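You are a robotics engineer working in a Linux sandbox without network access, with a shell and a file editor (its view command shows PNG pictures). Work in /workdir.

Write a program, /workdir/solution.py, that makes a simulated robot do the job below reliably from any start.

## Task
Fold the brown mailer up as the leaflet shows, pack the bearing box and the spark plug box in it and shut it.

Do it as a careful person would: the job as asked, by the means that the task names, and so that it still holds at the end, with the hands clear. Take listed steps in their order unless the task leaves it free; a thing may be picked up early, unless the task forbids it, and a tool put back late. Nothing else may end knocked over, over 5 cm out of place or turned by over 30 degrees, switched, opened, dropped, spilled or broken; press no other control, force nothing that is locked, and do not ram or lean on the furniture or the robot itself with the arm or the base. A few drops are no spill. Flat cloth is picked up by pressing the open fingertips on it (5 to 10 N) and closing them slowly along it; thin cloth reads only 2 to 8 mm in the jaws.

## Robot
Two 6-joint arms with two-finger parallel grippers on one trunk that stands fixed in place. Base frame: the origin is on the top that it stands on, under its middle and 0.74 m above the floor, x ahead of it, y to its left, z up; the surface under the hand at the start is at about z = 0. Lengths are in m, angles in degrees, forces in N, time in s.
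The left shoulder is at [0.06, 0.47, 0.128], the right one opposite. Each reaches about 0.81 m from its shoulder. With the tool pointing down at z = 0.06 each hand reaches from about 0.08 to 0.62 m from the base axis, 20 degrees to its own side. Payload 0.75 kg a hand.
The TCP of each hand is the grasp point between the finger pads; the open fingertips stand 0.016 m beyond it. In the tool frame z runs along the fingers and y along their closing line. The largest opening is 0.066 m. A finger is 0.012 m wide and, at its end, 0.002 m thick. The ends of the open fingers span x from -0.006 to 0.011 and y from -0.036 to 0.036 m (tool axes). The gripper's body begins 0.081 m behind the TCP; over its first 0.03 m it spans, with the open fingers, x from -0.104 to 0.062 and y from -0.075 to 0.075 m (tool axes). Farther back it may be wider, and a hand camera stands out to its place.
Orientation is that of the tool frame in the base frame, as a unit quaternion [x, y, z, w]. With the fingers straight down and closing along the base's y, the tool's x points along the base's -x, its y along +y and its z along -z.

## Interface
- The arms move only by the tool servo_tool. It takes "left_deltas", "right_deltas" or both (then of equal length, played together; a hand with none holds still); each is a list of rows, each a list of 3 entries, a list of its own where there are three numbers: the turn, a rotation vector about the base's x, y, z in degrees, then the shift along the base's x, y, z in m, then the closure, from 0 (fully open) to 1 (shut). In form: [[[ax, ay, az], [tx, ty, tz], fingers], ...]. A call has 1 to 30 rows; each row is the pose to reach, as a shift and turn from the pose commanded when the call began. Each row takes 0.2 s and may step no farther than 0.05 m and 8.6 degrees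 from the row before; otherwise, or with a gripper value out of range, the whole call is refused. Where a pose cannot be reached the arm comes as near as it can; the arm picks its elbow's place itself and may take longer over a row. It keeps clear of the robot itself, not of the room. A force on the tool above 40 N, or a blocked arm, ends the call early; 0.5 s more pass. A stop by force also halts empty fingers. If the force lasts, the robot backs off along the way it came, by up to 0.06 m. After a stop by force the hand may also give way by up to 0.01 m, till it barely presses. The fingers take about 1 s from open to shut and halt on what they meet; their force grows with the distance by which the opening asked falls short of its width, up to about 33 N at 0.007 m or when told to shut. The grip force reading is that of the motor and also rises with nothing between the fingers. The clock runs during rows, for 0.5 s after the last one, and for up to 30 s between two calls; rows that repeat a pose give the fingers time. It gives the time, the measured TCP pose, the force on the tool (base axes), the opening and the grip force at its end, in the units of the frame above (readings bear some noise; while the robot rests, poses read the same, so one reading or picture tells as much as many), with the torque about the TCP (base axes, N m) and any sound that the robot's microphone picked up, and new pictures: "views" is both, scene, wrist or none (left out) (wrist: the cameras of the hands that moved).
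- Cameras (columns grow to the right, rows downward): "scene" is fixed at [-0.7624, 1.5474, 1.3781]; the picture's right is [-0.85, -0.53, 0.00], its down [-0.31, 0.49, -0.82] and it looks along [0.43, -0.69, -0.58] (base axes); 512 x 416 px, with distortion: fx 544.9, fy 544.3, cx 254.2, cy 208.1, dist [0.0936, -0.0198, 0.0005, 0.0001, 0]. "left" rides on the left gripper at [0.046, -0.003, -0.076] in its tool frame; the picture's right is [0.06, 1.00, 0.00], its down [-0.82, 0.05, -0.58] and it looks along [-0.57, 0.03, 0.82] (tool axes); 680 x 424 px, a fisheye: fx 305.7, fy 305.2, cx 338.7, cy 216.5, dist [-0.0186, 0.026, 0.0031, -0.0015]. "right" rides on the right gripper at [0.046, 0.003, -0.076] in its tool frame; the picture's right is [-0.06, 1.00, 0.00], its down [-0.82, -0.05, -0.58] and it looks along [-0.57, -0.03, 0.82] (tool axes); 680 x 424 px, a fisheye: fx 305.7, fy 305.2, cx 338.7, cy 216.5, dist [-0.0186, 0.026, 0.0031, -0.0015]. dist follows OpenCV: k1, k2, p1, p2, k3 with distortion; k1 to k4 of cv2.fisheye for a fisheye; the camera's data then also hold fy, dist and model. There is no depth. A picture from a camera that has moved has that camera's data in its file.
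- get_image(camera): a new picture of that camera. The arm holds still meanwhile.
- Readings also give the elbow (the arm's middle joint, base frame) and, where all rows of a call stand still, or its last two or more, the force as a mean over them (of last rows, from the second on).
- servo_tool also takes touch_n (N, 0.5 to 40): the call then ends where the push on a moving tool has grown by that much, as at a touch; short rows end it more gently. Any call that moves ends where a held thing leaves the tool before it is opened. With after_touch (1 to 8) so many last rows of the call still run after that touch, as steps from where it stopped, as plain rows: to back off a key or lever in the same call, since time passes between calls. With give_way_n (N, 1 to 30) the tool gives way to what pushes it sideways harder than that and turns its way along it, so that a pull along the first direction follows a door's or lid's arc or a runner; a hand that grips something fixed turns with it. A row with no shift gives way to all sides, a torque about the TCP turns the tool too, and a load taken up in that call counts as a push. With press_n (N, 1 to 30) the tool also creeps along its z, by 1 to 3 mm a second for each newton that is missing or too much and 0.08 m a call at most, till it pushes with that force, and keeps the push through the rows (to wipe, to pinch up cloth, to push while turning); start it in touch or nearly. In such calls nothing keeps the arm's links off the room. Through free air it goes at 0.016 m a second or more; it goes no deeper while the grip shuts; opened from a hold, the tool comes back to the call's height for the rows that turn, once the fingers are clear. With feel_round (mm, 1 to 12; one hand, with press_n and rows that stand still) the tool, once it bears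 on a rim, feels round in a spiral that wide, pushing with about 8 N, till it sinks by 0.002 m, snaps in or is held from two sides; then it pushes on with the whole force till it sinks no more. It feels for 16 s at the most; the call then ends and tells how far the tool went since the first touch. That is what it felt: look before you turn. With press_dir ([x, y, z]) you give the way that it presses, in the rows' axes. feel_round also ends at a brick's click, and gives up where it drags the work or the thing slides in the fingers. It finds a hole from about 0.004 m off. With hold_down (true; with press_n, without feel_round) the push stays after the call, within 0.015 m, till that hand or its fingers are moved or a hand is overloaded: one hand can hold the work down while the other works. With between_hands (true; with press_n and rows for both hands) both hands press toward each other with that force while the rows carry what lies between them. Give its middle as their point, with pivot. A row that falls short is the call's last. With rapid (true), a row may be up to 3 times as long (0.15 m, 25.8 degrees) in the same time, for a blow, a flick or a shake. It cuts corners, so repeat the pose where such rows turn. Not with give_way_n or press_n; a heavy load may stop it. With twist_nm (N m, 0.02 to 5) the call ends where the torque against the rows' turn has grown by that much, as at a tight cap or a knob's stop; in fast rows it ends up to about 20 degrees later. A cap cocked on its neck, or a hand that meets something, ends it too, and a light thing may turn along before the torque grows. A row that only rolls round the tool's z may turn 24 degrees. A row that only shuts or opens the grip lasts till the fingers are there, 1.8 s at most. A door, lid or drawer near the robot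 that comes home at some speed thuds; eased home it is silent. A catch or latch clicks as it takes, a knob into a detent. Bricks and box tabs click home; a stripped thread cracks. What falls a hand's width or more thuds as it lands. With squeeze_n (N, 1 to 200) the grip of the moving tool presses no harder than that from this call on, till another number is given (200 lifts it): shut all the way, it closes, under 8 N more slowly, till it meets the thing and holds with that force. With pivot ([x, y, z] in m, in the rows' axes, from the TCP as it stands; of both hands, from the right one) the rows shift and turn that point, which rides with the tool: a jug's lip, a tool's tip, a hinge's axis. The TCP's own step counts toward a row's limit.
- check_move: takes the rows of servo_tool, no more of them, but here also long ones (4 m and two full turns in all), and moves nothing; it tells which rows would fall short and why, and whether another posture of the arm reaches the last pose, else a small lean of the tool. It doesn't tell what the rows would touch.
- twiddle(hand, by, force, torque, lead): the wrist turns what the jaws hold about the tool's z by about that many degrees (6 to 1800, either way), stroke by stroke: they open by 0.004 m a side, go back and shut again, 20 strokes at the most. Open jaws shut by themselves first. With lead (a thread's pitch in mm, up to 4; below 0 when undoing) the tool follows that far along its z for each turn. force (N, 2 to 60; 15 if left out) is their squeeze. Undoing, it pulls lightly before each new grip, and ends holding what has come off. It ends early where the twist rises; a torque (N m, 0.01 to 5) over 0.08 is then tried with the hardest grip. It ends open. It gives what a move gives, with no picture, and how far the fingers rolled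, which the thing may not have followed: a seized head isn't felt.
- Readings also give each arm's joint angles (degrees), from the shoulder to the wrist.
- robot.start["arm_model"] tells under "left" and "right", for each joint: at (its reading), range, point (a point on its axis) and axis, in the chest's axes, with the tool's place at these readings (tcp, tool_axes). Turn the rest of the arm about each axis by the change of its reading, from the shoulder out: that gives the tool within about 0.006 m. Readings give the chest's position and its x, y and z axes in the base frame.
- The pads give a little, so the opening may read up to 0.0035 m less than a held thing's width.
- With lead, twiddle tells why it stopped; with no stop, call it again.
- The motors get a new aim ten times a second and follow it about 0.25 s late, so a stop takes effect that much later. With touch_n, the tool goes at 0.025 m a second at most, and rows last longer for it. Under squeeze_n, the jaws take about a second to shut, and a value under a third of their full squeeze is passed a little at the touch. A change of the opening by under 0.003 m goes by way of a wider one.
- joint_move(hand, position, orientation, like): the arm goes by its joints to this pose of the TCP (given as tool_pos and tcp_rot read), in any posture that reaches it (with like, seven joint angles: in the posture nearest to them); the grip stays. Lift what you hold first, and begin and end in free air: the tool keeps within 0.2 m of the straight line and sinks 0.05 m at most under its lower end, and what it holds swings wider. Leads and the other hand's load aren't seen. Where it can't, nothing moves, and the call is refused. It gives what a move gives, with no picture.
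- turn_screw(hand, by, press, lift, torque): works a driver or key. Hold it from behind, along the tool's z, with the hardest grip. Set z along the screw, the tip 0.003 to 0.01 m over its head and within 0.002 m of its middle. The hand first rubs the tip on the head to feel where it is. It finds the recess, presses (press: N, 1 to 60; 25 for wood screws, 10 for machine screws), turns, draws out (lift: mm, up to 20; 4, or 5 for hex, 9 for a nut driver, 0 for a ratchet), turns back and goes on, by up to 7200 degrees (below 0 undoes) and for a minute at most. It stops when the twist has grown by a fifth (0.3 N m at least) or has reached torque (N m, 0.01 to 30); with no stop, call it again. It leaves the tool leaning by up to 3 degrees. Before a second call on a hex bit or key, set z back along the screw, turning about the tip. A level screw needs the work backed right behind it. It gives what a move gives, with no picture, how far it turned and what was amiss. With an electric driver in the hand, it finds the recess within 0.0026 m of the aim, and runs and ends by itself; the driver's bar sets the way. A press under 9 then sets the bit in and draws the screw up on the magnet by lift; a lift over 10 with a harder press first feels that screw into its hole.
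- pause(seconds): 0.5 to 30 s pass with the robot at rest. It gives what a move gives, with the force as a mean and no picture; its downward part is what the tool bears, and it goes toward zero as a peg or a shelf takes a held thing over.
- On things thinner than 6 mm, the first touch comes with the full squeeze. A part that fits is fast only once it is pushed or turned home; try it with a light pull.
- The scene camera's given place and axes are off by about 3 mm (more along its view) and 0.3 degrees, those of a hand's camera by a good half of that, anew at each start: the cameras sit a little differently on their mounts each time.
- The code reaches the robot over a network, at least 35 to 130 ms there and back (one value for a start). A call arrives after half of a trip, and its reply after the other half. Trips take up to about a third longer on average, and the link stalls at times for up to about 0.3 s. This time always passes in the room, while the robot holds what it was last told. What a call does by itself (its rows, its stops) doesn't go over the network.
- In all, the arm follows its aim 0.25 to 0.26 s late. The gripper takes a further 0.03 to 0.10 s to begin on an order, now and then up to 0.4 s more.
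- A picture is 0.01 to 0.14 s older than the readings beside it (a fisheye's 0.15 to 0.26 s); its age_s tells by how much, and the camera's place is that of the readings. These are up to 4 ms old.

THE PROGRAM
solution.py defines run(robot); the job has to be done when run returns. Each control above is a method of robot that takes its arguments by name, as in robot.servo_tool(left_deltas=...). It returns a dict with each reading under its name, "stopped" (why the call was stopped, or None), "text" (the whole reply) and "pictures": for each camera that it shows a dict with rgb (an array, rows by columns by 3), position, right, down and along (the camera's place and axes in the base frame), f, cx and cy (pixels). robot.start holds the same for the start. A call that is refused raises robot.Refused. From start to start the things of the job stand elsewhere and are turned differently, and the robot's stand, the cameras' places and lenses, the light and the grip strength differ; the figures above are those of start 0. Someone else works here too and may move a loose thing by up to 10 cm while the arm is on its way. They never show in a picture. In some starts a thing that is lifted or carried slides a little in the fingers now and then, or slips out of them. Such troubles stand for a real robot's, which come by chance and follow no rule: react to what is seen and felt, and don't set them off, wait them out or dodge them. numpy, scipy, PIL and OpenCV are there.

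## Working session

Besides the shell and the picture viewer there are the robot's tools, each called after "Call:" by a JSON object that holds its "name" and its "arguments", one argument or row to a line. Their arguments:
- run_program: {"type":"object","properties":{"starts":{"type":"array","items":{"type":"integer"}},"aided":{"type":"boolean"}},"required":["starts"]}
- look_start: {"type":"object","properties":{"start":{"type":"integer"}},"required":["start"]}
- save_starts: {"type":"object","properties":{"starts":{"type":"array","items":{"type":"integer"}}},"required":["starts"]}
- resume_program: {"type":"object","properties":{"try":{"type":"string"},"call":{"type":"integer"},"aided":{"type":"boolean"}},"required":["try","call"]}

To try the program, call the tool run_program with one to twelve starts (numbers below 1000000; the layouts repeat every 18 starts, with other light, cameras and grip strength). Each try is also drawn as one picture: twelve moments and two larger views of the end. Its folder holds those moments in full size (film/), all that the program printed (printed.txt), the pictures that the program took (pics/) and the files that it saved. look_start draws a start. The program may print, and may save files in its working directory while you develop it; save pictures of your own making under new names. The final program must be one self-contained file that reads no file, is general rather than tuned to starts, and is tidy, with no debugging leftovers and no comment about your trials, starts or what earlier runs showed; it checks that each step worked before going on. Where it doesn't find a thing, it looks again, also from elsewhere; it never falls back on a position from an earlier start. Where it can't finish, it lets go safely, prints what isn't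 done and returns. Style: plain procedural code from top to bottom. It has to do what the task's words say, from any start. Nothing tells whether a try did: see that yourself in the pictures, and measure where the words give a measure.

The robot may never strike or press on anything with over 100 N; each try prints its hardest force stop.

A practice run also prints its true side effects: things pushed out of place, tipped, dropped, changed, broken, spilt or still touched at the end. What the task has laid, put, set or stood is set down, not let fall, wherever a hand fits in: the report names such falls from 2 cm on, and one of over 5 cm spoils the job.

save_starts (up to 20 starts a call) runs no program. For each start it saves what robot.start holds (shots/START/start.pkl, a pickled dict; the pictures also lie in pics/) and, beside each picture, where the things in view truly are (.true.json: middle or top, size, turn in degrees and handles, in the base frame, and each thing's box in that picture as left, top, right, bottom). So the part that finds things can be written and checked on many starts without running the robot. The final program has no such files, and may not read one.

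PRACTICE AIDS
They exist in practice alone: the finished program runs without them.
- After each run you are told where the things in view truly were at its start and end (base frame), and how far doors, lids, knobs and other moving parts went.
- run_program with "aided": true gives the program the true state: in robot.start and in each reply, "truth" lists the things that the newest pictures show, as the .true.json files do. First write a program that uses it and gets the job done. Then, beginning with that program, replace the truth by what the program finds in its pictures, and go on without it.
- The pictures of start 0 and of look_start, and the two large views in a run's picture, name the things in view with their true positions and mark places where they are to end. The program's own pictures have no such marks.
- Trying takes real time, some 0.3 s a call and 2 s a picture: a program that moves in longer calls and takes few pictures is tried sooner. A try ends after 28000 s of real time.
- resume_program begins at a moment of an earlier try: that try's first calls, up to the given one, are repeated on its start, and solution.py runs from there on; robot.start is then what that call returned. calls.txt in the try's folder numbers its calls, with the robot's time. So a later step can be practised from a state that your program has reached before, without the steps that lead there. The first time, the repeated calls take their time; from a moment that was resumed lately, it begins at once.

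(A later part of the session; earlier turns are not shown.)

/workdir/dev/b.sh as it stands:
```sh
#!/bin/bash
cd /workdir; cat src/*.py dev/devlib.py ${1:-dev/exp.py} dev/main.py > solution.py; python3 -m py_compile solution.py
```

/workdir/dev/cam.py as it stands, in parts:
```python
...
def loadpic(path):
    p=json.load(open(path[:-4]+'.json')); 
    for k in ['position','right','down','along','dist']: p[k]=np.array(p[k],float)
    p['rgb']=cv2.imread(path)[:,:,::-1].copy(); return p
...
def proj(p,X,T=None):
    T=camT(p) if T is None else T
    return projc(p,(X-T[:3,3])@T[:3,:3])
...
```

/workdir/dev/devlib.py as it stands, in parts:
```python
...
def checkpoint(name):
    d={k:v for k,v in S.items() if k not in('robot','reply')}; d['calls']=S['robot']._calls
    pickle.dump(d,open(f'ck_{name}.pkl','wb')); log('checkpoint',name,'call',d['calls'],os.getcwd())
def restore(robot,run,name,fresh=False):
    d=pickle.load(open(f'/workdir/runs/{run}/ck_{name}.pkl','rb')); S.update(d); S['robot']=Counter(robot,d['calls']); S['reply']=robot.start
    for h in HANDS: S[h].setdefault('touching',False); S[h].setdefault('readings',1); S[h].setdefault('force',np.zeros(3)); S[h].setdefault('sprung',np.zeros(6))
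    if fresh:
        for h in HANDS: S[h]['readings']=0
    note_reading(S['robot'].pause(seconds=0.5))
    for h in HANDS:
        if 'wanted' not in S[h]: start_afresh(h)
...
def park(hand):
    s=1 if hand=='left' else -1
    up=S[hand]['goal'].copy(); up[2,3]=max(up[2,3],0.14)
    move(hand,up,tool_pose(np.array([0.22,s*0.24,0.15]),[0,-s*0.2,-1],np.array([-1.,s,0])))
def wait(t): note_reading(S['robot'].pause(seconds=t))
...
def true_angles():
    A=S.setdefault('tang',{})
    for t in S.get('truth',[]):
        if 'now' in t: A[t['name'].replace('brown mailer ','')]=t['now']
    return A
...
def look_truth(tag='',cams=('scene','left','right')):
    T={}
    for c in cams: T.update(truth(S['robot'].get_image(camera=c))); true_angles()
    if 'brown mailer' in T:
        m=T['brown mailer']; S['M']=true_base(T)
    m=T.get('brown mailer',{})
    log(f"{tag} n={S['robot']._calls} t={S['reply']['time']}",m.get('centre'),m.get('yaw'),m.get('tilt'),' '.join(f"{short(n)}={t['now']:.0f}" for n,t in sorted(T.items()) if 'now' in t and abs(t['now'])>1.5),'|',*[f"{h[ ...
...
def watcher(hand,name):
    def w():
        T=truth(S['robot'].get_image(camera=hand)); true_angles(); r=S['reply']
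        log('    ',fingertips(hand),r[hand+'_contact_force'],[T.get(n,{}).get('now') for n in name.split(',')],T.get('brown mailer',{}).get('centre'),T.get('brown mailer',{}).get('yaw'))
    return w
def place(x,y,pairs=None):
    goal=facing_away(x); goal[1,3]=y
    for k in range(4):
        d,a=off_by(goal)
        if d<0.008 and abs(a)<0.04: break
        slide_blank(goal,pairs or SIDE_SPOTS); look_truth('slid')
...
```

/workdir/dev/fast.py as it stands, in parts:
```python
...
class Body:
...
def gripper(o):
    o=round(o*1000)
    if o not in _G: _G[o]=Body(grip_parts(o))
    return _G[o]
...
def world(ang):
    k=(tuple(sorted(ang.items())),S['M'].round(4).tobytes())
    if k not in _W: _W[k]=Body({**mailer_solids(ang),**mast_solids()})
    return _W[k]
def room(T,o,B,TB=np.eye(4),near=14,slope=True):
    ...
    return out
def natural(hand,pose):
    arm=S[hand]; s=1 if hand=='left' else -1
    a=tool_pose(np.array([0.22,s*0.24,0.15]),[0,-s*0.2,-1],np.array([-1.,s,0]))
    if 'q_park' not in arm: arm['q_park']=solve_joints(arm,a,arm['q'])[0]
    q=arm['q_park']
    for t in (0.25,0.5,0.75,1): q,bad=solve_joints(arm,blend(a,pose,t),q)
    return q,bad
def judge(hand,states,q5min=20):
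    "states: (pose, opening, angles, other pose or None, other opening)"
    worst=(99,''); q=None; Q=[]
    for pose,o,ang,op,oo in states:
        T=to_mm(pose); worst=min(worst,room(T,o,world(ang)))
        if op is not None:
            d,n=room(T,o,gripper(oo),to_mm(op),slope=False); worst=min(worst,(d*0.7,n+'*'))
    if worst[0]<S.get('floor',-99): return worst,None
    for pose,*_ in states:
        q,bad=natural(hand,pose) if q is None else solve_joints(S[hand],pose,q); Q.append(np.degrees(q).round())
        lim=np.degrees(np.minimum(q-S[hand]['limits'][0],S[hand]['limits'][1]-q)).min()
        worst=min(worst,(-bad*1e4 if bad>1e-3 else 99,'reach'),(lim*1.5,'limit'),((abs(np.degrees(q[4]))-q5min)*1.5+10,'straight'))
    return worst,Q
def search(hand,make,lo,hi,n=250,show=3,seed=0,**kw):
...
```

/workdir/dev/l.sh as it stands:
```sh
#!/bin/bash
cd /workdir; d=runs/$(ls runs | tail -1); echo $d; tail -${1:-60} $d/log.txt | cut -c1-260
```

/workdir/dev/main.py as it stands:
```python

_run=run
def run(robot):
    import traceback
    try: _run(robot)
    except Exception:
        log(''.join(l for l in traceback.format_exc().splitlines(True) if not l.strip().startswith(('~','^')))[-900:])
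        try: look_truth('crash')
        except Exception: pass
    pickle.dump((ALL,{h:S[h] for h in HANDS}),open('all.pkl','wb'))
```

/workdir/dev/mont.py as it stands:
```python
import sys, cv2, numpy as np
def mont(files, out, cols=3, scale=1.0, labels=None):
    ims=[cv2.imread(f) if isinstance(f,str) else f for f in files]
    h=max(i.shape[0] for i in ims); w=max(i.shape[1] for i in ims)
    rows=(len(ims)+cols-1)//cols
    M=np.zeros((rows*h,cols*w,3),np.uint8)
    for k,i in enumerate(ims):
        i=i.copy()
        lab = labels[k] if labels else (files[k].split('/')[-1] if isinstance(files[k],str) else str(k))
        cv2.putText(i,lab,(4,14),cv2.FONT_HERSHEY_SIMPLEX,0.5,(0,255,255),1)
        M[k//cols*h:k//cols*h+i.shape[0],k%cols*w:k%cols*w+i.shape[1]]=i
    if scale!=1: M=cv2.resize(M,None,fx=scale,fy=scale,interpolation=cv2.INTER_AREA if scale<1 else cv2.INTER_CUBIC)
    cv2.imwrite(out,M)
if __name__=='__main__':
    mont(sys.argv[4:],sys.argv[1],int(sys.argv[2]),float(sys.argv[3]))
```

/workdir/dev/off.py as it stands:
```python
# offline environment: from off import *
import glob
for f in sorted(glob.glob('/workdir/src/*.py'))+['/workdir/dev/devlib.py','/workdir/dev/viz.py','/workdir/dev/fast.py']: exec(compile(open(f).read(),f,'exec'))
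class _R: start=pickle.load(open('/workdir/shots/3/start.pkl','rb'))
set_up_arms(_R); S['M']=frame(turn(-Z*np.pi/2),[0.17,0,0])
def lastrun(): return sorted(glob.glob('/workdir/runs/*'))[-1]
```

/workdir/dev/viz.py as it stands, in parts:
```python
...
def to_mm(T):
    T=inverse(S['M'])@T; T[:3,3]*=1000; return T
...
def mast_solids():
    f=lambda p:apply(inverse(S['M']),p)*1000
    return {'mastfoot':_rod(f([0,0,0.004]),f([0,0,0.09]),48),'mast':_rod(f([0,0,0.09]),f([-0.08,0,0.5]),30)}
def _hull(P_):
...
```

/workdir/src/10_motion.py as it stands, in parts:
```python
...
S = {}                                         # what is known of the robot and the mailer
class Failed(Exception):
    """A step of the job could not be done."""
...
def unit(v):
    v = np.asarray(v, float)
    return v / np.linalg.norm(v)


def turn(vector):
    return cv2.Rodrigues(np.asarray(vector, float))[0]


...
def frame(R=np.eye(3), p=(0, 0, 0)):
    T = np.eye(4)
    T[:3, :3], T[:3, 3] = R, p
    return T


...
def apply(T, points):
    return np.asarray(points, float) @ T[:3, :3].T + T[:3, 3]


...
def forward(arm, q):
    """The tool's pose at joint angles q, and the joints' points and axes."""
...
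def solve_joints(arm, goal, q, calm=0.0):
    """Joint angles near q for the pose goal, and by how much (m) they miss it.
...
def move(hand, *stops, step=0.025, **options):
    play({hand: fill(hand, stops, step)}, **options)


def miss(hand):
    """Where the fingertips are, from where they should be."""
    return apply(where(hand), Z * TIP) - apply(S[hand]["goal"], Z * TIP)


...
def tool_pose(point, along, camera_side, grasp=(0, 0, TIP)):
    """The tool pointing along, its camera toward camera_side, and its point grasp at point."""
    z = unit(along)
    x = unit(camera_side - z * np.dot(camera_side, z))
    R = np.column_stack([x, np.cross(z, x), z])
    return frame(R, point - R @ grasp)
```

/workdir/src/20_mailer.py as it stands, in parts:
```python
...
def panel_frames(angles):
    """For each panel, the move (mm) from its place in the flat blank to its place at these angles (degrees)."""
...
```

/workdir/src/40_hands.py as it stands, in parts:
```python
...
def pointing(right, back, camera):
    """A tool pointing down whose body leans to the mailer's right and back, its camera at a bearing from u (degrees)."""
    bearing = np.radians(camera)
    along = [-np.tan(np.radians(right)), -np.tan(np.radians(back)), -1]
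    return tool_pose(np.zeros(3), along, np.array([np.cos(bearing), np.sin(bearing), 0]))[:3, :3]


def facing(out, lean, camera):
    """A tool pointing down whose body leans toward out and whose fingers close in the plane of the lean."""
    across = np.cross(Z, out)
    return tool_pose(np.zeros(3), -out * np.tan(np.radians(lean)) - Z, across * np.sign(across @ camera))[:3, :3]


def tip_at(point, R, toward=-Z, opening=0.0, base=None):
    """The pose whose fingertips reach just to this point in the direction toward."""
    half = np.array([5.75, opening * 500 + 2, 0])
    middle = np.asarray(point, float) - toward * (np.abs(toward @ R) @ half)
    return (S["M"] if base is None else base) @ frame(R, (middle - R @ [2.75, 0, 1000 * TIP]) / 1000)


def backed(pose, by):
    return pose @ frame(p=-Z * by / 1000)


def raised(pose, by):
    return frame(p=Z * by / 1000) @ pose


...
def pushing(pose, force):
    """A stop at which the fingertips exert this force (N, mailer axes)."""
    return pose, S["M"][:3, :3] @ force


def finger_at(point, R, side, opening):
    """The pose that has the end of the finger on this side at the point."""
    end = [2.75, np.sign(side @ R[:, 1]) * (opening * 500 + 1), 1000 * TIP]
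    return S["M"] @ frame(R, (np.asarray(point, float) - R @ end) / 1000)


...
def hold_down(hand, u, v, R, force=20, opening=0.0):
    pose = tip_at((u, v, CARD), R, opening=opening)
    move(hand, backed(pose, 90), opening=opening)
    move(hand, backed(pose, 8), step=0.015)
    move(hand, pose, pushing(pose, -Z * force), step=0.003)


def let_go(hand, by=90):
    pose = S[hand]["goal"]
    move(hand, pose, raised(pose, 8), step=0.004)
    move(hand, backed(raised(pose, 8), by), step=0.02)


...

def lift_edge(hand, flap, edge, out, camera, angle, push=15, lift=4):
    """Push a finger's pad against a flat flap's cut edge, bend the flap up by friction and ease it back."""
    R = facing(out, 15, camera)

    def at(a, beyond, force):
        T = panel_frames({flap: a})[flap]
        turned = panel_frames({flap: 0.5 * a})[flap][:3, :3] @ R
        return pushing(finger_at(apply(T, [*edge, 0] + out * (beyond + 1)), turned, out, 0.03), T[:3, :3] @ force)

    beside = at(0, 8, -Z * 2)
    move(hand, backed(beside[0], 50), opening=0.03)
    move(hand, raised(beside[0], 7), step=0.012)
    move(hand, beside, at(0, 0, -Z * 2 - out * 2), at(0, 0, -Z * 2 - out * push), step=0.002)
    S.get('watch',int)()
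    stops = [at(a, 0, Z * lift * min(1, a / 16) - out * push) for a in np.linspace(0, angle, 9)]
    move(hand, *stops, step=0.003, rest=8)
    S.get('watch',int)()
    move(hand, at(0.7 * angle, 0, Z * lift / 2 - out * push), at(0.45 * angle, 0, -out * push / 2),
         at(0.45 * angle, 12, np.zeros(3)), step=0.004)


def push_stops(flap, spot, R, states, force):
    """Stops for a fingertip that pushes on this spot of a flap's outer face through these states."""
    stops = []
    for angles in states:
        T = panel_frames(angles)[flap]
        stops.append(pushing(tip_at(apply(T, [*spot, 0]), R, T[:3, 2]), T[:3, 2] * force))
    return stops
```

```bash
cd /workdir && python3 - <<'E'
s=open('src/10_motion.py').read()
s=s.replace('''def miss(hand):''','''def posture(hand, pose):
    """The true joint angles for a pose with the elbow and the wrist bent the usual way."""
    arm = S[hand]
    bearing = (pose[:3, 3] - arm["points"][0])[:2]
    home = (arm["tool"][:3, 3] - arm["points"][0])[:2]
    swing = (np.arctan2(*bearing[::-1]) - np.arctan2(*home[::-1])) * arm["axes"][0][2] + arm["at"][0]
    found = [solve_joints(arm, pose, np.array([swing, 0.3, 1.9, 0, 0.8, roll])) for roll in (0, -2.1, 2.1)]
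    return min(found, key=lambda option: option[1] + 0.002 * (option[0][4] < 0) + 1e-4 * abs(option[0][3]))


def travel(hand, pose, **options):
    """Go to a pose through free air with every joint turning evenly."""
    arm = S[hand]
    begin, (end, short) = arm["wanted"] + arm["offset"], posture(hand, pose)
    if short > 0.002:
        raise Failed(f"the {hand} hand cannot reach {pose[:3, 3].round(3)}")
    ways = np.linspace(begin, end, int(np.abs(end - begin).max() / 0.07) + 2)
    move(hand, *[forward(arm, q)[0] for q in ways[1:]], step=0.04, **options)


def miss(hand):''')
open('src/10_motion.py','w').write(s)
s=open('dev/fast.py').read()
i=s.index('def natural'); j=s.index('def judge')
s=s[:i]+'natural=posture\n'+s[j:]
open('dev/fast.py','w').write(s)
E
cd dev; cat > t12.py <<'E'
from off import *
print(S['left']['axes'][0],S['right']['axes'][0],np.degrees(S['left']['at']),np.degrees(S['right']['at']),S['left']['tool'][:3,3])
S['M']=frame(turn(-Z*np.pi/2),[0.215,0.06,0]); A={'back wall':35,'lid':14}
def lift(u,a,cam):
    R=facing(-Y,15,cam); T=panel_frames({'front wall':a})['front wall']
    return finger_at(apply(T,[u,-120.5,0]),panel_frames({'front wall':a/2})['front wall'][:3,:3]@R,-Y,0.03)
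def hook(u,a,R):
    return finger_at(apply(panel_frames({'front wall':a})['front wall'],[u,-99,0]),R,-Y,0.03)
for cam in (X,-X):
  for u in (-45,-70):
    print(cam,u,judge('left',[(lift(u,a,cam),0.03,{**A,'front wall':a},None,0) for a in (0,25,50)]))
    for l in (25,40):
      print('   hook',l,judge('left',[(hook(u,a,facing(-Y,l,cam)),0.03,{**A,'front wall':0},None,0) for a in (15,60,100,150)]))
E
python3 t12.py
```

```text
[ 0.  0. -1.] [0. 0. 1.] [42.7 15.8 73.   0.  92.  42.6] [51.8 16.  72.6  0.  92.1 51.6] [0.4 0.2 0.2]
[1. 0. 0.] -45 ((np.float64(-122.76902821586472), 'reach'), [array([  91.,   14.,  116.,  -19.,   52., -167.]), array([  83.,   11.,  113.,   -3.,   56., -174.]), array([  73.,   12.,  109.,   11.,   63., -174.])])
   hook 25 ((np.float64(5.776243205892725), 'limit'), [array([  93.,   14.,  115.,  -31.,   56., -158.]), array([  90.,   11.,  114.,  -30.,   59., -164.]), array([  86.,   11.,  113.,  -30.,   58., -168.]), array([  81.,   13.,  114.,  -31.,   53., -170.])])
   hook 40 ((np.float64(16.0076904296875), 'cam/mastfoot'), [array([ 101.,   18.,  115.,  -45.,   64., -142.]), array([  98.,   15.,  115.,  -44.,   65., -147.]), array([  93.,   13.,  115.,  -46.,   63., -151.]), array([  89.,   16.,  116.,  -49.,   58., -151.])])
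[1. 0. 0.] -70 ((np.float64(-129.136681785152), 'reach'), [array([  91.,   11.,  121.,  -20.,   50., -166.]), array([  82.,    7.,  119.,   -3.,   54., -174.]), array([  72.,    8.,  114.,   11.,   62., -174.])])
   hook 25 ((np.float64(6.809585920356532), 'limit'), [array([  93.,   10.,  121.,  -31.,   54., -157.]), array([  90.,    7.,  119.,  -30.,   57., -163.]), array([  85.,    7.,  119.,  -30.,   56., -167.]), array([  80.,    9.,  119.,  -32.,   51., -169.])])
   hook 40 ((np.float64(30.0377197265625), 'cam/mastfoot'), [array([ 102.,   15.,  121.,  -45.,   63., -140.]), array([  99.,   11.,  120.,  -45.,   64., -146.]), array([  94.,   10.,  121.,  -46.,   62., -149.]), array([  89.,   12.,  122.,  -50.,   57., -149.])])
[-1. -0. -0.] -45 ((np.float64(16.522201538085938), 'bracket/mastfoot'), [array([ 91.,  15., 114., -19.,  53.,  13.]), array([ 83.,  12., 112.,  -3.,  56.,  -6.]), array([ 73.,  13., 107.,  11.,  64., -22.])])
   hook 25 ((np.float64(20.927993774414062), 'bracket/mastfoot'), [array([ 93.,  15., 114., -30.,  56.,  21.]), array([ 90.,  12., 112., -29.,  59.,  16.]), array([ 86.,  11., 112., -30.,  58.,  12.]), array([ 81.,  14., 112., -31.,  54.,  10.])])
   hook 40 ((np.float64(-7.4798583984375), 'bracket/mast'), [array([101.,  19., 114., -45.,  64.,  37.]), array([ 98.,  16., 113., -44.,  66.,  32.]), array([ 93.,  14., 114., -46.,  64.,  29.]), array([ 89.,  17., 115., -49.,  59.,  29.])])
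[-1. -0. -0.] -70 ((np.float64(17.596702575683594), 'bracket/mastfoot'), [array([ 91.,  11., 120., -20.,  51.,  14.]), array([ 82.,   8., 117.,  -3.,  54.,  -6.]), array([ 72.,   9., 113.,  11.,  62., -23.])])
   hook 25 ((np.float64(21.26531982421875), 'bracket/mastfoot'), [array([ 93.,  11., 120., -31.,  55.,  23.]), array([ 90.,   8., 118., -30.,  58.,  17.]), array([ 85.,   7., 117., -30.,  57.,  13.]), array([ 80.,  10., 118., -32.,  52.,  11.])])
   hook 40 ((np.float64(-1.5569305419921875), 'bracket/mast'), [array([101.,  16., 120., -45.,  63.,  39.]), array([ 98.,  12., 119., -45.,  65.,  34.]), array([ 94.,  11., 119., -46.,  63.,  31.]), array([ 89.,  13., 121., -50.,  57.,  31.])])
```

```bash
cd /workdir/dev; cat > t12.py <<'E'
from off import *
A={'back wall':35,'lid':14}
def lift(u,a,cam,l,k):
    R=facing(-Y,l,cam); T=panel_frames({'front wall':a})['front wall']
    return finger_at(apply(T,[u,-120.5,0]),panel_frames({'front wall':a*k})['front wall'][:3,:3]@R,-Y,0.03)
def hook(u,a,R):
    return finger_at(apply(panel_frames({'front wall':a})['front wall'],[u,-99,0]),R,-Y,0.03)
for y in (0.05,0.03):
  S['M']=frame(turn(-Z*np.pi/2),[0.215,y,0])
  for cam,l,k,l2,u in ((X,28,0,38,-65),(-X,15,0.5,28,-65)):
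    W=[(lift(u,a,cam,l,k),a) for a in (0,48)]+[(hook(u,a,facing(-Y,l2,cam)),a) for a in (20,90,155)]
    print(y,cam,judge('left',[(p,0.03,{**A,'front wall':0},None,0) for p,a in W])[0])
    search('right',lambda u,v,a,b,r:[(tip_at((u,v,3),pointing(a,b,r)),0,{**A,'front wall':w},p,0.03) for p,w in W],(-35,15,0,-20,-180),(-25,45,55,40,180),n=400,show=2)
E
python3 t12.py
```

```text
0.05 [1. 0. 0.] (np.float64(20.947486877441406), 'cam/mastfoot')
16.0 rail/rail* [-26.  21.  22.  20.  96.] [  63.   43.   68.   31.   61. -140.] [  63.   43.   68.   31.   61. -140.]
15.7 rail/rail* [-26.  21.  23.  20.  96.] [  63.   43.   70.   31.   60. -141.] [  63.   43.   70.   31.   60. -141.]
0.05 [-1. -0. -0.] (np.float64(16.522201538085938), 'bracket/mastfoot')
12.8 cam/rail* [ -29.   37.   36.    1. -177.] [ 65.  33.  91.  35.  27. 125.] [ 65.  33.  91.  35.  27. 125.]
12.5 rail/lid [ -29.   39.   37.   -0. -179.] [ 65.  33.  92.  36.  25. 125.] [ 65.  33.  92.  36.  25. 125.]
0.03 [1. 0. 0.] (np.float64(9.1243896484375), 'cam/mastfoot')
16.0 rail/rail* [-26.  21.  22.  20.  96.] [  62.   40.   75.   32.   59. -143.] [  62.   40.   75.   32.   59. -143.]
15.7 rail/rail* [-26.  21.  23.  20.  96.] [  62.   39.   76.   33.   58. -144.] [  62.   39.   76.   33.   58. -144.]
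0.03 [-1. -0. -0.] (np.float64(16.274124145507812), 'rail/mastfoot')
12.8 cam/rail* [ -29.   37.   36.    1. -177.] [ 64.  30.  96.  38.  26. 120.] [ 64.  30.  96.  38.  26. 120.]
12.5 rail/lid [ -29.   39.   37.   -0. -179.] [ 64.  30.  97.  40.  24. 120.] [ 64.  30.  97.  40.  24. 120.]
```

```bash
cd /workdir && python3 - <<'E'
s=open('src/40_hands.py').read()
s=s.replace("    move(hand, backed(pose, 90), opening=opening)\n","    travel(hand, backed(pose, 100), opening=opening)\n")
i=s.index('def lift_edge'); j=s.index('def push_stops')
s=s[:i]+'''def lift_edge(hand, flap, edge, out, R, angle, push=15, lift=4, follow=0.5):
    """Push a finger's pad against a flat flap's cut edge, bend the flap up by friction and ease it back."""
    def at(a, beyond, force):
        T = panel_frames({flap: a})[flap]
        turned = panel_frames({flap: follow * a})[flap][:3, :3] @ R
        return pushing(finger_at(apply(T, [*edge, 0] + out * (beyond + 1)), turned, out, 0.03), T[:3, :3] @ force)

    beside = at(0, 8, -Z * 2)
    travel(hand, raised(beside[0], 70), opening=0.03)
    move(hand, raised(beside[0], 7), step=0.012)
    move(hand, beside, at(0, 0, -Z * 2 - out * 2), at(0, 0, -Z * 2 - out * push), step=0.002)
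    S.get('watch',int)()
    stops = [at(a, 0, Z * lift * min(1, a / 16) - out * push) for a in np.linspace(0, angle, 9)]
    move(hand, *stops, step=0.003, rest=8)
    S.get('watch',int)()
    move(hand, at(0.7 * angle, 0, Z * lift / 2 - out * push), at(0.45 * angle, 0, -out * push / 2),
         at(0.45 * angle, 12, np.zeros(3)), step=0.004)


def hook_stop(flap, edge, out, R, angles, depth, force, opening=0.03):
    """The stop at which a finger reaches so deep under a flap's edge: on its pad, or with its end on the face."""
    T = panel_frames(angles)[flap]
    way, push = T[:3, :3] @ -out, T[:3, 2]
    if R[:, 2] @ push < 0:
        way = R[:, 2]
    return pushing(finger_at(apply(T, [*edge, 0]) + way * depth, R, out, opening), push * force)


'''+s[j:]
open('src/40_hands.py','w').write(s)
s=open('dev/devlib.py').read()
s=s.replace("    move(hand,up,tool_pose(np.array([0.22,s*0.24,0.15]),[0,-s*0.2,-1],np.array([-1.,s,0])))","    move(hand,up); travel(hand,tool_pose(np.array([0.22,s*0.27,0.15]),[0,-s*0.2,-1],np.array([-1.,s,0])))")
open('dev/devlib.py','w').write(s)
E
cat > dev/exp.py <<'E'
def run(robot):
    restore(robot,'041_start7','c',True); look_truth('start')
    place(0.215,0.05); park('left'); park('right'); checkpoint('a')
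    hold_down('right',-26,21,pointing(22,20,96),18); checkpoint('h')
    S['watch']=W=watcher('left','front wall,left front ear')
    edge=(-65,-119.5)
    lift_edge('left','front wall',edge,-Y,facing(-Y,28,X),48,16,5,0); W(); del S['watch']; checkpoint('b')
    a=true_angles()['front wall']
    if a>10:
        R=facing(-Y,38,X)
        at=lambda w,f,d=18: hook_stop('front wall',edge,-Y,R,{'front wall':w},d,f)
        move('left',frame(p=S['M'][:3,:3]@[0,-0.02,0])@at(a,0)[0],at(a,0),step=0.005); W()
        for w in (40,65,90,120,150):
            move('left',at(w,8),step=0.005); W()
        wait(6); move('left',at(120,4),at(90,0),at(65,0),step=0.008); W(); move('left',backed(S['left']['goal'],60)); look_truth('free')
    let_go('right'); park('left'); park('right'); look_truth('parked'); checkpoint('c')
E
dev/b.sh
```

```text
(no output)
```

Call:
{"name": "resume_program", "arguments": {
  "try": "runs/041_start7",
  "call": 134,
  "aided": true
}}

```text
start 7: the program ran to its end; ended at 339 s after 61 calls; force stops 0; side effects: none; picture: runs/042_start7/film.png
truly, at the start (base frame, m): brown mailer middle [0.175, 0.055, 0.002], turned 107.0 degrees; bearing box middle [0.296, 0.347, 0.009], turned -43.0 degrees; brown mailer inside top [0.171, 0.053, 0.003], turned 107.0 degrees; spark plug box middle [0.167, -0.367, 0.011], turned 121.0 degrees; brown mailer left front ear middle [0.291, -0.03, 0.002], turned to -0.0 degrees (shut 90.0, open 0.0); brown mailer left wall top middle [0.222, -0.098, 0.002], turned to 0.0 degrees (shut 90.0, open 0.0); brown mailer left inner wall middle [0.232, -0.131, 0.002], turned to 0.0 degrees (shut 90.0, open 0.0); brown mailer left outer wall middle [0.211, -0.065, 0.002], turned to -0.0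 degrees (shut 90.0, open 0.0); brown mailer right front ear middle [0.224, 0.19, 0.002], turned to -0.0 degrees (shut 90.0, open 0.0); brown mailer front wall middle [0.259, 0.08, 0.002], turned to 0.0 degrees (shut 90.0, open 0.0); brown mailer left back ear middle [0.126, -0.081, 0.002], turned to 0.0 degrees (shut 90.0, open 0.0); brown mailer right wall top middle [0.128, 0.207, 0.002], turned to 0.0 degrees (shut 90.0, open 0.0); brown mailer right outer wall middle [0.138, 0.174, 0.002], turned to -0.0 degrees (shut 90.0, open 0.0); brown mailer right inner wall middle [0.118, 0.24, 0.002], turned to 0.0 degrees (shut 90.0, open 0.0); brown mailer back wall middle [0.09, 0.029, 0.002], turned to -0.0 degrees (shut 90.0, open 0.0); brown mailer left lid wing middle [0.038, -0.097, 0.002], turned to 0.0 degrees (shut 90.0, open 0.0)
truly, at the end (base frame, m): brown mailer middle [0.211, 0.053, 0.002], turned -93.0 degrees; bearing box middle [0.296, 0.347, 0.009], turned -43.0 degrees; brown mailer inside top [0.215, 0.053, 0.003], turned -93.0 degrees; spark plug box middle [0.167, -0.367, 0.011], turned 121.0 degrees; brown mailer left inner wall middle [0.222, 0.247, 0.002], turned to 0.1 degrees (shut 90.0, open 0.0); brown mailer left wall top middle [0.22, 0.212, 0.002], turned to -0.1 degrees (shut 90.0, open 0.0); brown mailer left front ear middle [0.155, 0.171, 0.031], turned to -6.5 degrees (shut 90.0, open 0.0); brown mailer left outer wall middle [0.218, 0.178, 0.002], turned to 0.0 degrees (shut 90.0, open 0.0); brown mailer left back ear middle [0.301, 0.163, 0.016], turned to 0.3 degrees (shut 90.0, open 0.0); brown mailer right inner wall middle [0.2, -0.141, 0.002], turned to 0.1 degrees (shut 90.0, open 0.0); brown mailer left lid wing middle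 [0.371, 0.149, 0.067], turned to 0.3 degrees (shut 90.0, open 0.0); brown mailer right wall top middle [0.202, -0.107, 0.002], turned to -0.1 degrees (shut 90.0, open 0.0); brown mailer right outer wall middle [0.204, -0.072, 0.002], turned to 0.0 degrees (shut 90.0, open 0.0); brown mailer right front ear middle [0.142, -0.058, 0.031], turned to -6.5 degrees (shut 90.0, open 0.0); brown mailer right back ear middle [0.288, -0.067, 0.016], turned to 0.2 degrees (shut 90.0, open 0.0); brown mailer front wall middle [0.151, 0.056, 0.033], turned to 83.6 degrees (shut 90.0, open 0.0)
truly, parts that move: brown mailer left front ear turns from 90 (shut) to 0 (open) degrees: -0 at the start, -18.4 to 0.2 on the way, -6.5 at the end; brown mailer left wall top turns from 90 (shut) to 0 (open) degrees: 0 at the start, -0.1 to 0 on the way, -0.1 at the end; brown mailer left inner wall turns from 90 (shut) to 0 (open) degrees: 0 at the start, 0 to 0.1 on the way, 0.1 at the end; brown mailer left outer wall turns from 90 (shut) to 0 (open) degrees: -0 at the start, -0 to 0.3 on the way, 0 at the end; brown mailer right front ear turns from 90 (shut) to 0 (open) degrees: -0 at the start, -18.4 to 0.3 on the way, -6.5 at the end; brown mailer front wall turns from 90 (shut) to 0 (open) degrees: 0 at the start, 0 to 143.1 on the way, 83.6 at the end; brown mailer left back ear turns from 90 (shut) to 0 (open) degrees: 0 at the start, 0 to 0.4 on the way, 0.3 at the end; brown mailer right wall top turns from 90 (shut) to 0 (open) degrees: 0 at the start, -0.2 to 0 on the way, -0.1 at the end
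```

```bash
cd /workdir && dev/l.sh
```

```text
runs/042_start7
start n=138 t=227.7 [0.111, 0.052, 0.002] -92.0 0 bw=31 lid=14 | l:[-1.4 -1.2  0.1] r:[ 1.5 -0.1  2.1]
slid n=147 t=241.6 [0.209, 0.053, 0.002] -92.0 0  | l:[ 0.2 -0.4 -1.3] r:[-1.9 -2.2 -3.9]
checkpoint a call 151 /workdir/runs/042_start7
checkpoint h call 155 /workdir/runs/042_start7
     [ -68.9 -100.3    7.2] [-9.9, 1.7, 2.8] [0.1, 0.2] [0.21, 0.052, 0.002] -92.0
     [-69.4 -82.9  48.7] [-9.1, -1.5, 0.8] [39.7, 0.2] [0.211, 0.053, 0.002] -93.0
     [ -64.7 -113.3   33.3] [-0.9, -5.3, -1.1] [18.1, 0.2] [0.211, 0.053, 0.002] -93.0
checkpoint b call 165 /workdir/runs/042_start7
     [-63.9 -93.5  15.3] [1.3, 2.4, 0.9] [18.0, 0.2] [0.211, 0.053, 0.002] -93.0
     [-63.7 -78.7  38.5] [-2.0, -5.1, -7.1] [39.1, 0.2] [0.211, 0.053, 0.002] -93.0
     [-64.3 -61.4  51.8] [-7.2, -11.2, -2.9] [62.6, 0.2] [0.211, 0.053, 0.002] -93.0
     [-66.6 -42.4  55.5] [-4.6, 0.5, -3.3] [86.4, 0.2] [0.211, 0.053, 0.002] -93.0
     [-67.8 -20.4  48.5] [-4.0, 1.6, 0.6] [116.0, 0.2] [0.211, 0.053, 0.002] -93.0
     [-68.1  -6.3  35.3] [-7.3, 6.9, 11.6] [142.8, -16.5] [0.211, 0.053, 0.002] -93.0
     [-66.4 -64.1  50.5] [-0.5, 2.6, -0.7] [83.9, -6.5] [0.211, 0.052, 0.002] -93.0
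free n=184 t=313.6 [0.211, 0.052, 0.002] -93.0 0 bw=28 fw=84 lfe=-6 lid=12 rfe=-6 | l:[ 0.7  0.7 -2.9] r:[ 2.2 -2.  -4.2]
parked n=195 t=338.8 [0.211, 0.053, 0.002] -93.0 0 fw=84 lfe=-6 rfe=-6 | l:[-0.6 -0.8  0.7] r:[0.9 0.6 1.4]
checkpoint c call 195 /workdir/runs/042_start7
```

```bash
cd /workdir/dev; cat > t12.py <<'E'
from off import *
S['M']=frame(turn(-Z*np.pi/2),[0.21,0.05,0])
def ang(w,l): return {'back wall':w,'lid':l,'front wall':82}
out=unit([0.33,0.944,0])
def drag(w,l,R):
    T=panel_frames(ang(w,l))['lid']; way=R[:,2] if R[:,2]@T[:3,2]<0 else T[:3,:3]@-out
    return tip_at(apply(T,[100,216,0])+way*20+T[:3,:3]@out*5,R,-Y)
def face(w,l,spot,R):
    n='lid' if spot[1]>119.6 else 'back wall'; T=panel_frames(ang(w,l))[n]; return tip_at(apply(T,[*spot,0]),R,T[:3,2])
def work(a,b,r,a2,b2):
    R=pointing(a,b,r); R2=pointing(a2,b2,r)
    return [(drag(30,14,R),ang(30,14)),(drag(55,26,R),ang(55,26)),(face(80,26,(85,190),R),ang(80,26)),(face(95,18,(50,140),R2),ang(95,18)),(face(105,14,(20,110),R2),ang(105,14)),(face(146,12,(20,110),R2),ang(146,12))]
x=search('right',lambda *x:[(p,0,A,None,0) for p,A in work(*x)],(0,10,-180,0,10),(45,30,180,45,40),n=500)
W=work(*x)
for p,A in W: print(room(to_mm(p),0,world(A)), max(apply(S['M'],apply(to_mm(p),gripper(0).pts)/1000).tolist()))
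search('left',lambda u,v,a:[(tip_at((u,v,3),pointing(a,0,180),opening=0.064),0.064,A,p,0) for p,A in W],(-160,-5,-55),(-110,20,-10),n=200)
search('left',lambda u,v,a,b,r:[(tip_at((u,v,3),pointing(a,b,r)),0,A,p,0) for p,A in W],(-150,-5,-55,-20,0),(-110,20,-10,20,360),n=400)
E
python3 t12.py; cd ..; python3 - <<'E'
import json,glob
for s in (0,1,3,9,12,17):
    for f in glob.glob(f'shots/{s}/pics/*scene.true.json'):
        print(s,[t for t in json.load(open(f)) if 'mailer' not in t['name'] and 'box' not in t['name']] if isinstance(json.load(open(f)),list) else list(json.load(open(f)).keys()))
E
```

```text
6.1 finger+1/right lid wing [ 34.  30. -63.  17.  38.] [37. 41. 62. 42. 83. -1.] [57. 45. 64. 39. 83. 13.]
5.9 finger+1/right lid wing [ 35.  30. -64.  16.  40.] [37. 41. 63. 43. 82. -1.] [57. 47. 61. 40. 86. 14.]
5.9 finger+1/right lid wing [ 34.  30. -65.  16.  39.] [37. 41. 62. 42. 83.  0.] [57. 47. 62. 39. 85. 15.]
(np.float64(6.136358971489897), 'finger+1/right lid wing') [0.5602256745908925, -0.0707034891920703, 0.17227619481903095]
(np.float64(8.59378232974543), 'finger+1/right lid wing') [0.4909720706847215, -0.07419144004615136, 0.21919881834318095]
(np.float64(20.927827966570167), 'finger+1/right lid wing') [0.4324845215528481, -0.06414135094855697, 0.21804678387578422]
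(np.float64(32.750870866724526), 'root+1/lid') [0.4448544597611146, -0.06016580145204016, 0.23467362435780387]
(np.float64(28.69606028880433), 'finger+1/back wall') [0.44530297979038447, -0.030165801452040147, 0.20425636010998074]
(np.float64(34.96988296508789), 'root-1/right back ear') [0.4110354315092678, -0.030165801452040147, 0.18317688166669868]
25.5 root+1/left inner wall [-159.   -0.  -44.] [  37.   -2.  154.   94.   34. -138.] [  37.   -2.  154.   94.   34. -138.]
25.5 root+1/left inner wall [-160.   -1.  -44.] [  37.   -2.  155.   94.   34. -138.] [  37.   -2.  155.   94.   34. -138.]
24.6 root+1/left inner wall [-156.    1.  -45.] [  37.   -1.  154.   96.   35. -141.] [  37.   -1.  154.   96.   35. -141.]
22.7 root-1/left inner wall [-149.    9.  -45.    0.  175.] [  37.    0.  152.   95.   34. -147.] [  37.    0.  152.   95.   34. -147.]
22.3 root+1/left inner wall [-149.    9.  -45.   -1.  177.] [  38.   -0.  153.   97.   34. -146.] [  38.   -0.  153.   97.   34. -146.]
22.0 root+1/left inner wall [-149.    9.  -46.   -1.  184.] [  37.    0.  153.   99.   35. -138.] [  37.    0.  153.   99.   35. -138.]
0 ['time_s', 'things']
1 ['time_s', 'things']
3 ['time_s', 'things']
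9 ['time_s', 'things']
12 ['time_s', 'things']
17 ['time_s', 'things']
```

```bash
cd /workdir; python3 - <<'E'
import json,glob
print(sorted(set(t['name'] for s in range(18) for f in glob.glob(f'shots/{s}/pics/*.true.json') for t in json.load(open(f))['things'] if 'mailer' not in t['name'])))
E
cat dev/cam.py | head -40; python3 dev/mont.py view/a.png 3 1 $(for s in 0 1 3 9 12 17; do ls shots/$s/pics/*scene.png; done)
```

```text
['bearing box', 'spark plug box', 'workshop manual']
import numpy as np, cv2, json, pickle
from scipy.spatial.transform import Rotation as Rot
def loadpic(path):
    p=json.load(open(path[:-4]+'.json')); 
    for k in ['position','right','down','along','dist']: p[k]=np.array(p[k],float)
    p['rgb']=cv2.imread(path)[:,:,::-1].copy(); return p
def camT(p):
    T=np.eye(4); R=np.stack([p['right'],p['down'],p['along']],1); U,_,V=np.linalg.svd(R); T[:3,:3]=U@V; T[:3,3]=p['position']; return T
def projc(p,X):
    d=p['dist']
    if p['model']=='fisheye':
        r=np.hypot(X[...,0],X[...,1])+1e-12; t=np.arctan2(r,X[...,2]); t2=t*t
        s=t*(1+t2*(d[0]+t2*(d[1]+t2*(d[2]+t2*d[3]))))/r
        x,y=X[...,0]*s,X[...,1]*s
    else:
        a,b=X[...,0]/X[...,2],X[...,1]/X[...,2]; r2=a*a+b*b; k=1+r2*(d[0]+r2*(d[1]+r2*d[4]))
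        x=a*k+2*d[2]*a*b+d[3]*(r2+2*a*a); y=b*k+d[2]*(r2+2*b*b)+2*d[3]*a*b
    return np.stack([p['f']*x+p['cx'],p['fy']*y+p['cy']],-1)
def proj(p,X,T=None):
    T=camT(p) if T is None else T
    return projc(p,(X-T[:3,3])@T[:3,:3])
def truth(s):
    T={}
    for c in ['scene','left','right']:
        for t in json.load(open(f'/workdir/shots/{s}/pics/000_{c}.true.json'))['things']: T[t['name']]=t
    return T
REF={'back wall':(0,88.2),'front wall':(0,-87.7),'left back ear':(-115,86.6),'right back ear':(115,86.6),'left front ear':(-115,-86.6),'right front ear':(115,-86.6),'left inner wall':(-194.15,0),'right inner wall':(194.15,0),'left outer wall':(-125,0),'right outer wall':(125,0),'left wall top':(-159.9,0),'right wall top':(159.9,0),'lid':(0,174.7),'left lid wing':(-105.4,174.8),'right lid wing':(105.4,174.8),'tuck flap':(0,257.5)}
def flatpose(T):
    A=[(0,0)];B=[T['brown mailer']['centre'][:2]]
    for n,v in REF.items():
        if 'brown mailer '+n in T: A.append(v);B.append(T['brown mailer '+n]['centre'][:2])
    A=np.array(A)/1000;B=np.array(B);a=A-A.mean(0);b=B-B.mean(0)
    th=np.arctan2((a[:,0]*b[:,1]-a[:,1]*b[:,0]).sum(),(a*b).sum())
    M=np.eye(4);M[:3,:3]=Rot.from_euler('z',th).as_matrix();M[:2,3]=B.mean(0)-M[:2,:2]@A.mean(0);return M
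def rectify(p,M,T=None,z=0.003,res=0.0005,ur=(-.24,.24),vr=(-.135,.3)):
    u=np.arange(ur[0],ur[1],res);v=np.arange(vr[1],vr[0],-res);U,V=np.meshgrid(u,v)
    X=np.stack([U,V,U*0+z],-1)@M[:3,:3].T+M[:3,3]
    q=proj(p,X,T).astype(np.float32)
    return cv2.remap(p['rgb'],q[...,0],q[...,1],cv2.INTER_CUBIC)
def unproj(p,q):
```

View /workdir/view/a.png

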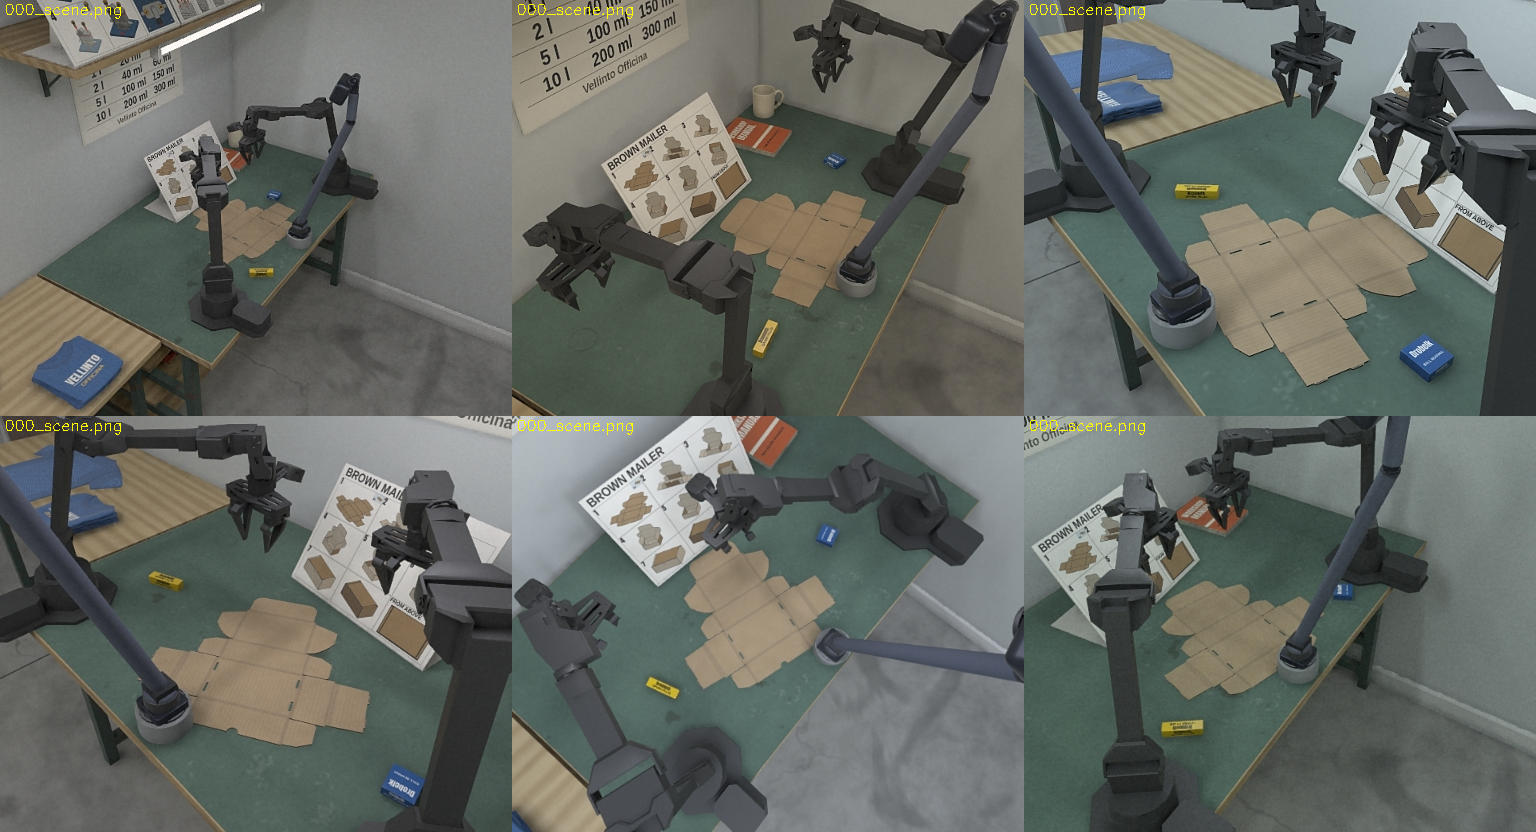

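```bash
cd /workdir/dev; python3 - <<'E'
from cam import *
from scipy.optimize import least_squares
np.set_printoptions(suppress=True,precision=3)
# corners TL,TR,BR,BL (None if hidden)
C={0:[(145,161),(210,121),None,(178,222)],1:[(89,163),(195,93),(240,173),None],9:[(347,48),None,(424,254),(292,160)],12:[(67,90),None,None,(146,170)],3:[None,None,None,(314,175)]}
def corners(x,W,H):
    c=np.array([x[0],x[1],0.002]); a=np.array([-np.sin(x[2]),np.cos(x[2]),0]); b=np.array([np.cos(x[2])*np.sin(x[3]),np.sin(x[2])*np.sin(x[3]),np.cos(x[3])])
    return np.array([c+a*W/2+b*H,c-a*W/2+b*H,c-a*W/2,c+a*W/2])
for s in (0,1,9):
    p=loadpic(f'/workdir/shots/{s}/pics/000_scene.png'); k=[i for i in range(4) if C[s][i]]
    r=least_squares(lambda x:(proj(p,corners(x,x[4],x[5])[k])-np.array([C[s][i] for i in k])).ravel(),[0.48,0,0,0.5,0.3,0.2])
    print(s,r.x[:2],np.degrees(r.x[2:4]),r.x[4:],r.cost); print(corners(r.x,*r.x[4:]))
E
```

```text
0 [ 0.489 -0.066] [-1.096 30.367] [0.438 0.29 ] 9.738318995610801e-22
[[ 0.64   0.15   0.252]
 [ 0.631 -0.288  0.252]
 [ 0.485 -0.285  0.002]
 [ 0.493  0.153  0.002]]
1 [ 0.481 -0.038] [-3.116 34.174] [0.426 0.282] 8.582806648804608e-27
[[ 0.651  0.166  0.236]
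 [ 0.628 -0.26   0.236]
 [ 0.47  -0.251  0.002]
 [ 0.493  0.174  0.002]]
9 [ 0.496 -0.042] [-7.884 30.172] [0.427 0.302] 3.2311742677852644e-27
[[ 0.676  0.148  0.263]
 [ 0.618 -0.274  0.263]
 [ 0.467 -0.254  0.002]
 [ 0.526  0.169  0.002]]
```

```bash
cd /workdir/dev; python3 - <<'E'
s=open('viz.py').read()
s=s.replace("return {'mastfoot'","return {'leaflet':f(np.array([(0.465+0.58*z+d,y,z) for y in (-0.3,0.2) for z in (0,0.27) for d in (0,0.1)])),'mastfoot'")
open('viz.py','w').write(s)
E
cat > t12.py <<'E'
from off import *
S['M']=frame(turn(-Z*np.pi/2),[0.11,0.05,0])
def ang(w,l): return {'back wall':w,'lid':l,'front wall':F}
out=unit([0.33,0.944,0]); F=0
for l in (35,40):
  R=facing(out,l,X)
  print([room(to_mm(hook_stop('lid',(100,216),out,R,ang(w,la),20,0)[0]),0.03,Body(mast_solids())) for w,la in ((0,0),(0,12),(40,25),(75,28))])
R=facing(out,38,X)
for top in (70,80,90):
  search('left',lambda u,v,a,b,r:[(tip_at((u,v,3),pointing(a,b,r)),0,ang(w,la),hook_stop('lid',(100,216),out,R,ang(w,la),20,0)[0],0.03) for w,la in((50,28),(top,28))],(0,-25,-55,-40,0),(25,30,10,20,360),n=700,show=1)
S['M']=frame(turn(-Z*np.pi/2),[0.21,0.05,0]); F=82
def drag(w,l,R):
    T=panel_frames(ang(w,l))['lid']; way=R[:,2] if R[:,2]@T[:3,2]<0 else T[:3,:3]@-out
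    return tip_at(apply(T,[104,215,0])+way*20+T[:3,:3]@out*8,R,-Y)
def face(w,l,spot,R):
    n='lid' if spot[1]>119.6 else 'back wall'; T=panel_frames(ang(w,l))[n]; return tip_at(apply(T,[*spot,0]),R,T[:3,2])
def work(a,b,r,a2,b2):
    R=pointing(a,b,r); R2=pointing(a2,b2,r)
    return [(drag(30,14,R),ang(30,14)),(drag(55,26,R),ang(55,26)),(face(80,26,(85,190),R),ang(80,26)),(face(95,18,(50,140),R2),ang(95,18)),(face(105,14,(20,110),R2),ang(105,14)),(face(146,12,(20,110),R2),ang(146,12))]
x=search('right',lambda *x:[(p,0,A,None,0) for p,A in work(*x)],(0,10,-180,0,10),(45,30,180,45,40),n=600)
for p,A in work(*x): print(room(to_mm(p),0,world(A)))
E
python3 t12.py
```

```text
[(np.float64(-38.00731714142765), 'finger-1/bench'), (np.float64(33.69140723483445), 'finger-1/bench'), (np.float64(99.0), 'finger+1/bench'), (np.float64(99.0), 'finger+1/bench')]
[(np.float64(-38.51311456478644), 'finger-1/bench'), (np.float64(30.325742091172224), 'root-1/bench'), (np.float64(99.0), 'finger+1/bench'), (np.float64(99.0), 'finger+1/bench')]
19.2 finger+1/base [  3.  17. -31. -30. 360.] [  95.   15.  126.  -72.   30. -121.] [  95.   15.  126.  -72.   30. -121.]
17.2 cam/mastfoot [  0.  -7. -37. -26. 328.] [  96.   12.  132.  -88.   25. -132.] [  96.   12.  132.  -88.   25. -132.]
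15.6 rail/left front ear [  8. -16. -37. -24. 100.] [ 98.  13. 129. -84.  24.   8.] [ 98.  13. 129. -84.  24.   8.]
12.6 finger+1/right lid wing [20. 30. 86. 10. 24.] [  39.   47.   48.   33.   96. -141.] [  62.   41.   66.   26.   77. -123.]
12.6 finger+1/right lid wing [20. 30. 86. 10. 25.] [  39.   47.   48.   33.   96. -141.] [  62.   41.   66.   27.   78. -123.]
12.5 root-1/tuck flap [22. 30. 92. 12. 25.] [  39.   46.   50.   34.   94. -149.] [  61.   40.   68.   28.   76. -131.]
(np.float64(12.59083907615953), 'finger+1/right lid wing')
(np.float64(14.46933961132002), 'root-1/tuck flap')
(np.float64(16.37235650811307), 'finger+1/right lid wing')
(np.float64(13.801116943359375), 'bracket/tuck flap')
(np.float64(18.343170166015625), 'bracket/tuck flap')
(np.float64(41.130802154541016), 'root+1/back wall')
```

```bash
cd /workdir && cat > dev/exp.py <<'E'
def run(robot):
    restore(robot,'042_start7','c',True); look_truth('start')
    hold_down('right',150,0,pointing(44,0,0),18,0.064); checkpoint('h')
    W=watcher('left','back wall,lid,front wall'); out=unit([-0.33,0.944,0])
    def ang(w,l): return {'back wall':w,'lid':l}
    def drag(w,l,R,f,d=0):
        T=panel_frames(ang(w,l))['lid']; way=R[:,2] if R[:,2]@T[:3,2]<0 else T[:3,:3]@-out
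        return pushing(tip_at(apply(T,[-104,215,0])+way*20+Y*(8+d),R,-Y),-Y*f)
    def face(w,l,spot,R,f):
        n='lid' if spot[1]>119.6 else 'back wall'; T=panel_frames(ang(w,l))[n]; return pushing(tip_at(apply(T,[*spot,0]),R,T[:3,2]),T[:3,2]*f)
    R=pointing(-20,28,94); R2=pointing(-12,32,94)
    st=drag(28,12,R,0,12)
    travel('left',backed(st[0],50),opening=0); move('left',st,step=0.01); W()
    for st in (drag(30,20,R,2),drag(55,26,R,2),face(80,26,(-85,190),R,2),face(95,18,(-50,140),R2,3),face(105,14,(0,110),R2,5),face(125,12,(0,110),R2,5),face(150,12,(0,110),R2,7)):
        move('left',st,step=0.007); W()
    wait(6); look_truth('over',('scene',))
    move('left',*[face(w,12,(0,110),R2,f) for w,f in ((130,4),(110,2),(90,0),(70,0))],step=0.008); W()
    move('left',backed(S['left']['goal'],70)); look_truth('free')
    let_go('right'); park('left'); park('right'); look_truth('parked'); checkpoint('c')
    for k in range(3): wait(30); look_truth('later')
E
dev/b.sh
```

```text
(no output)
```

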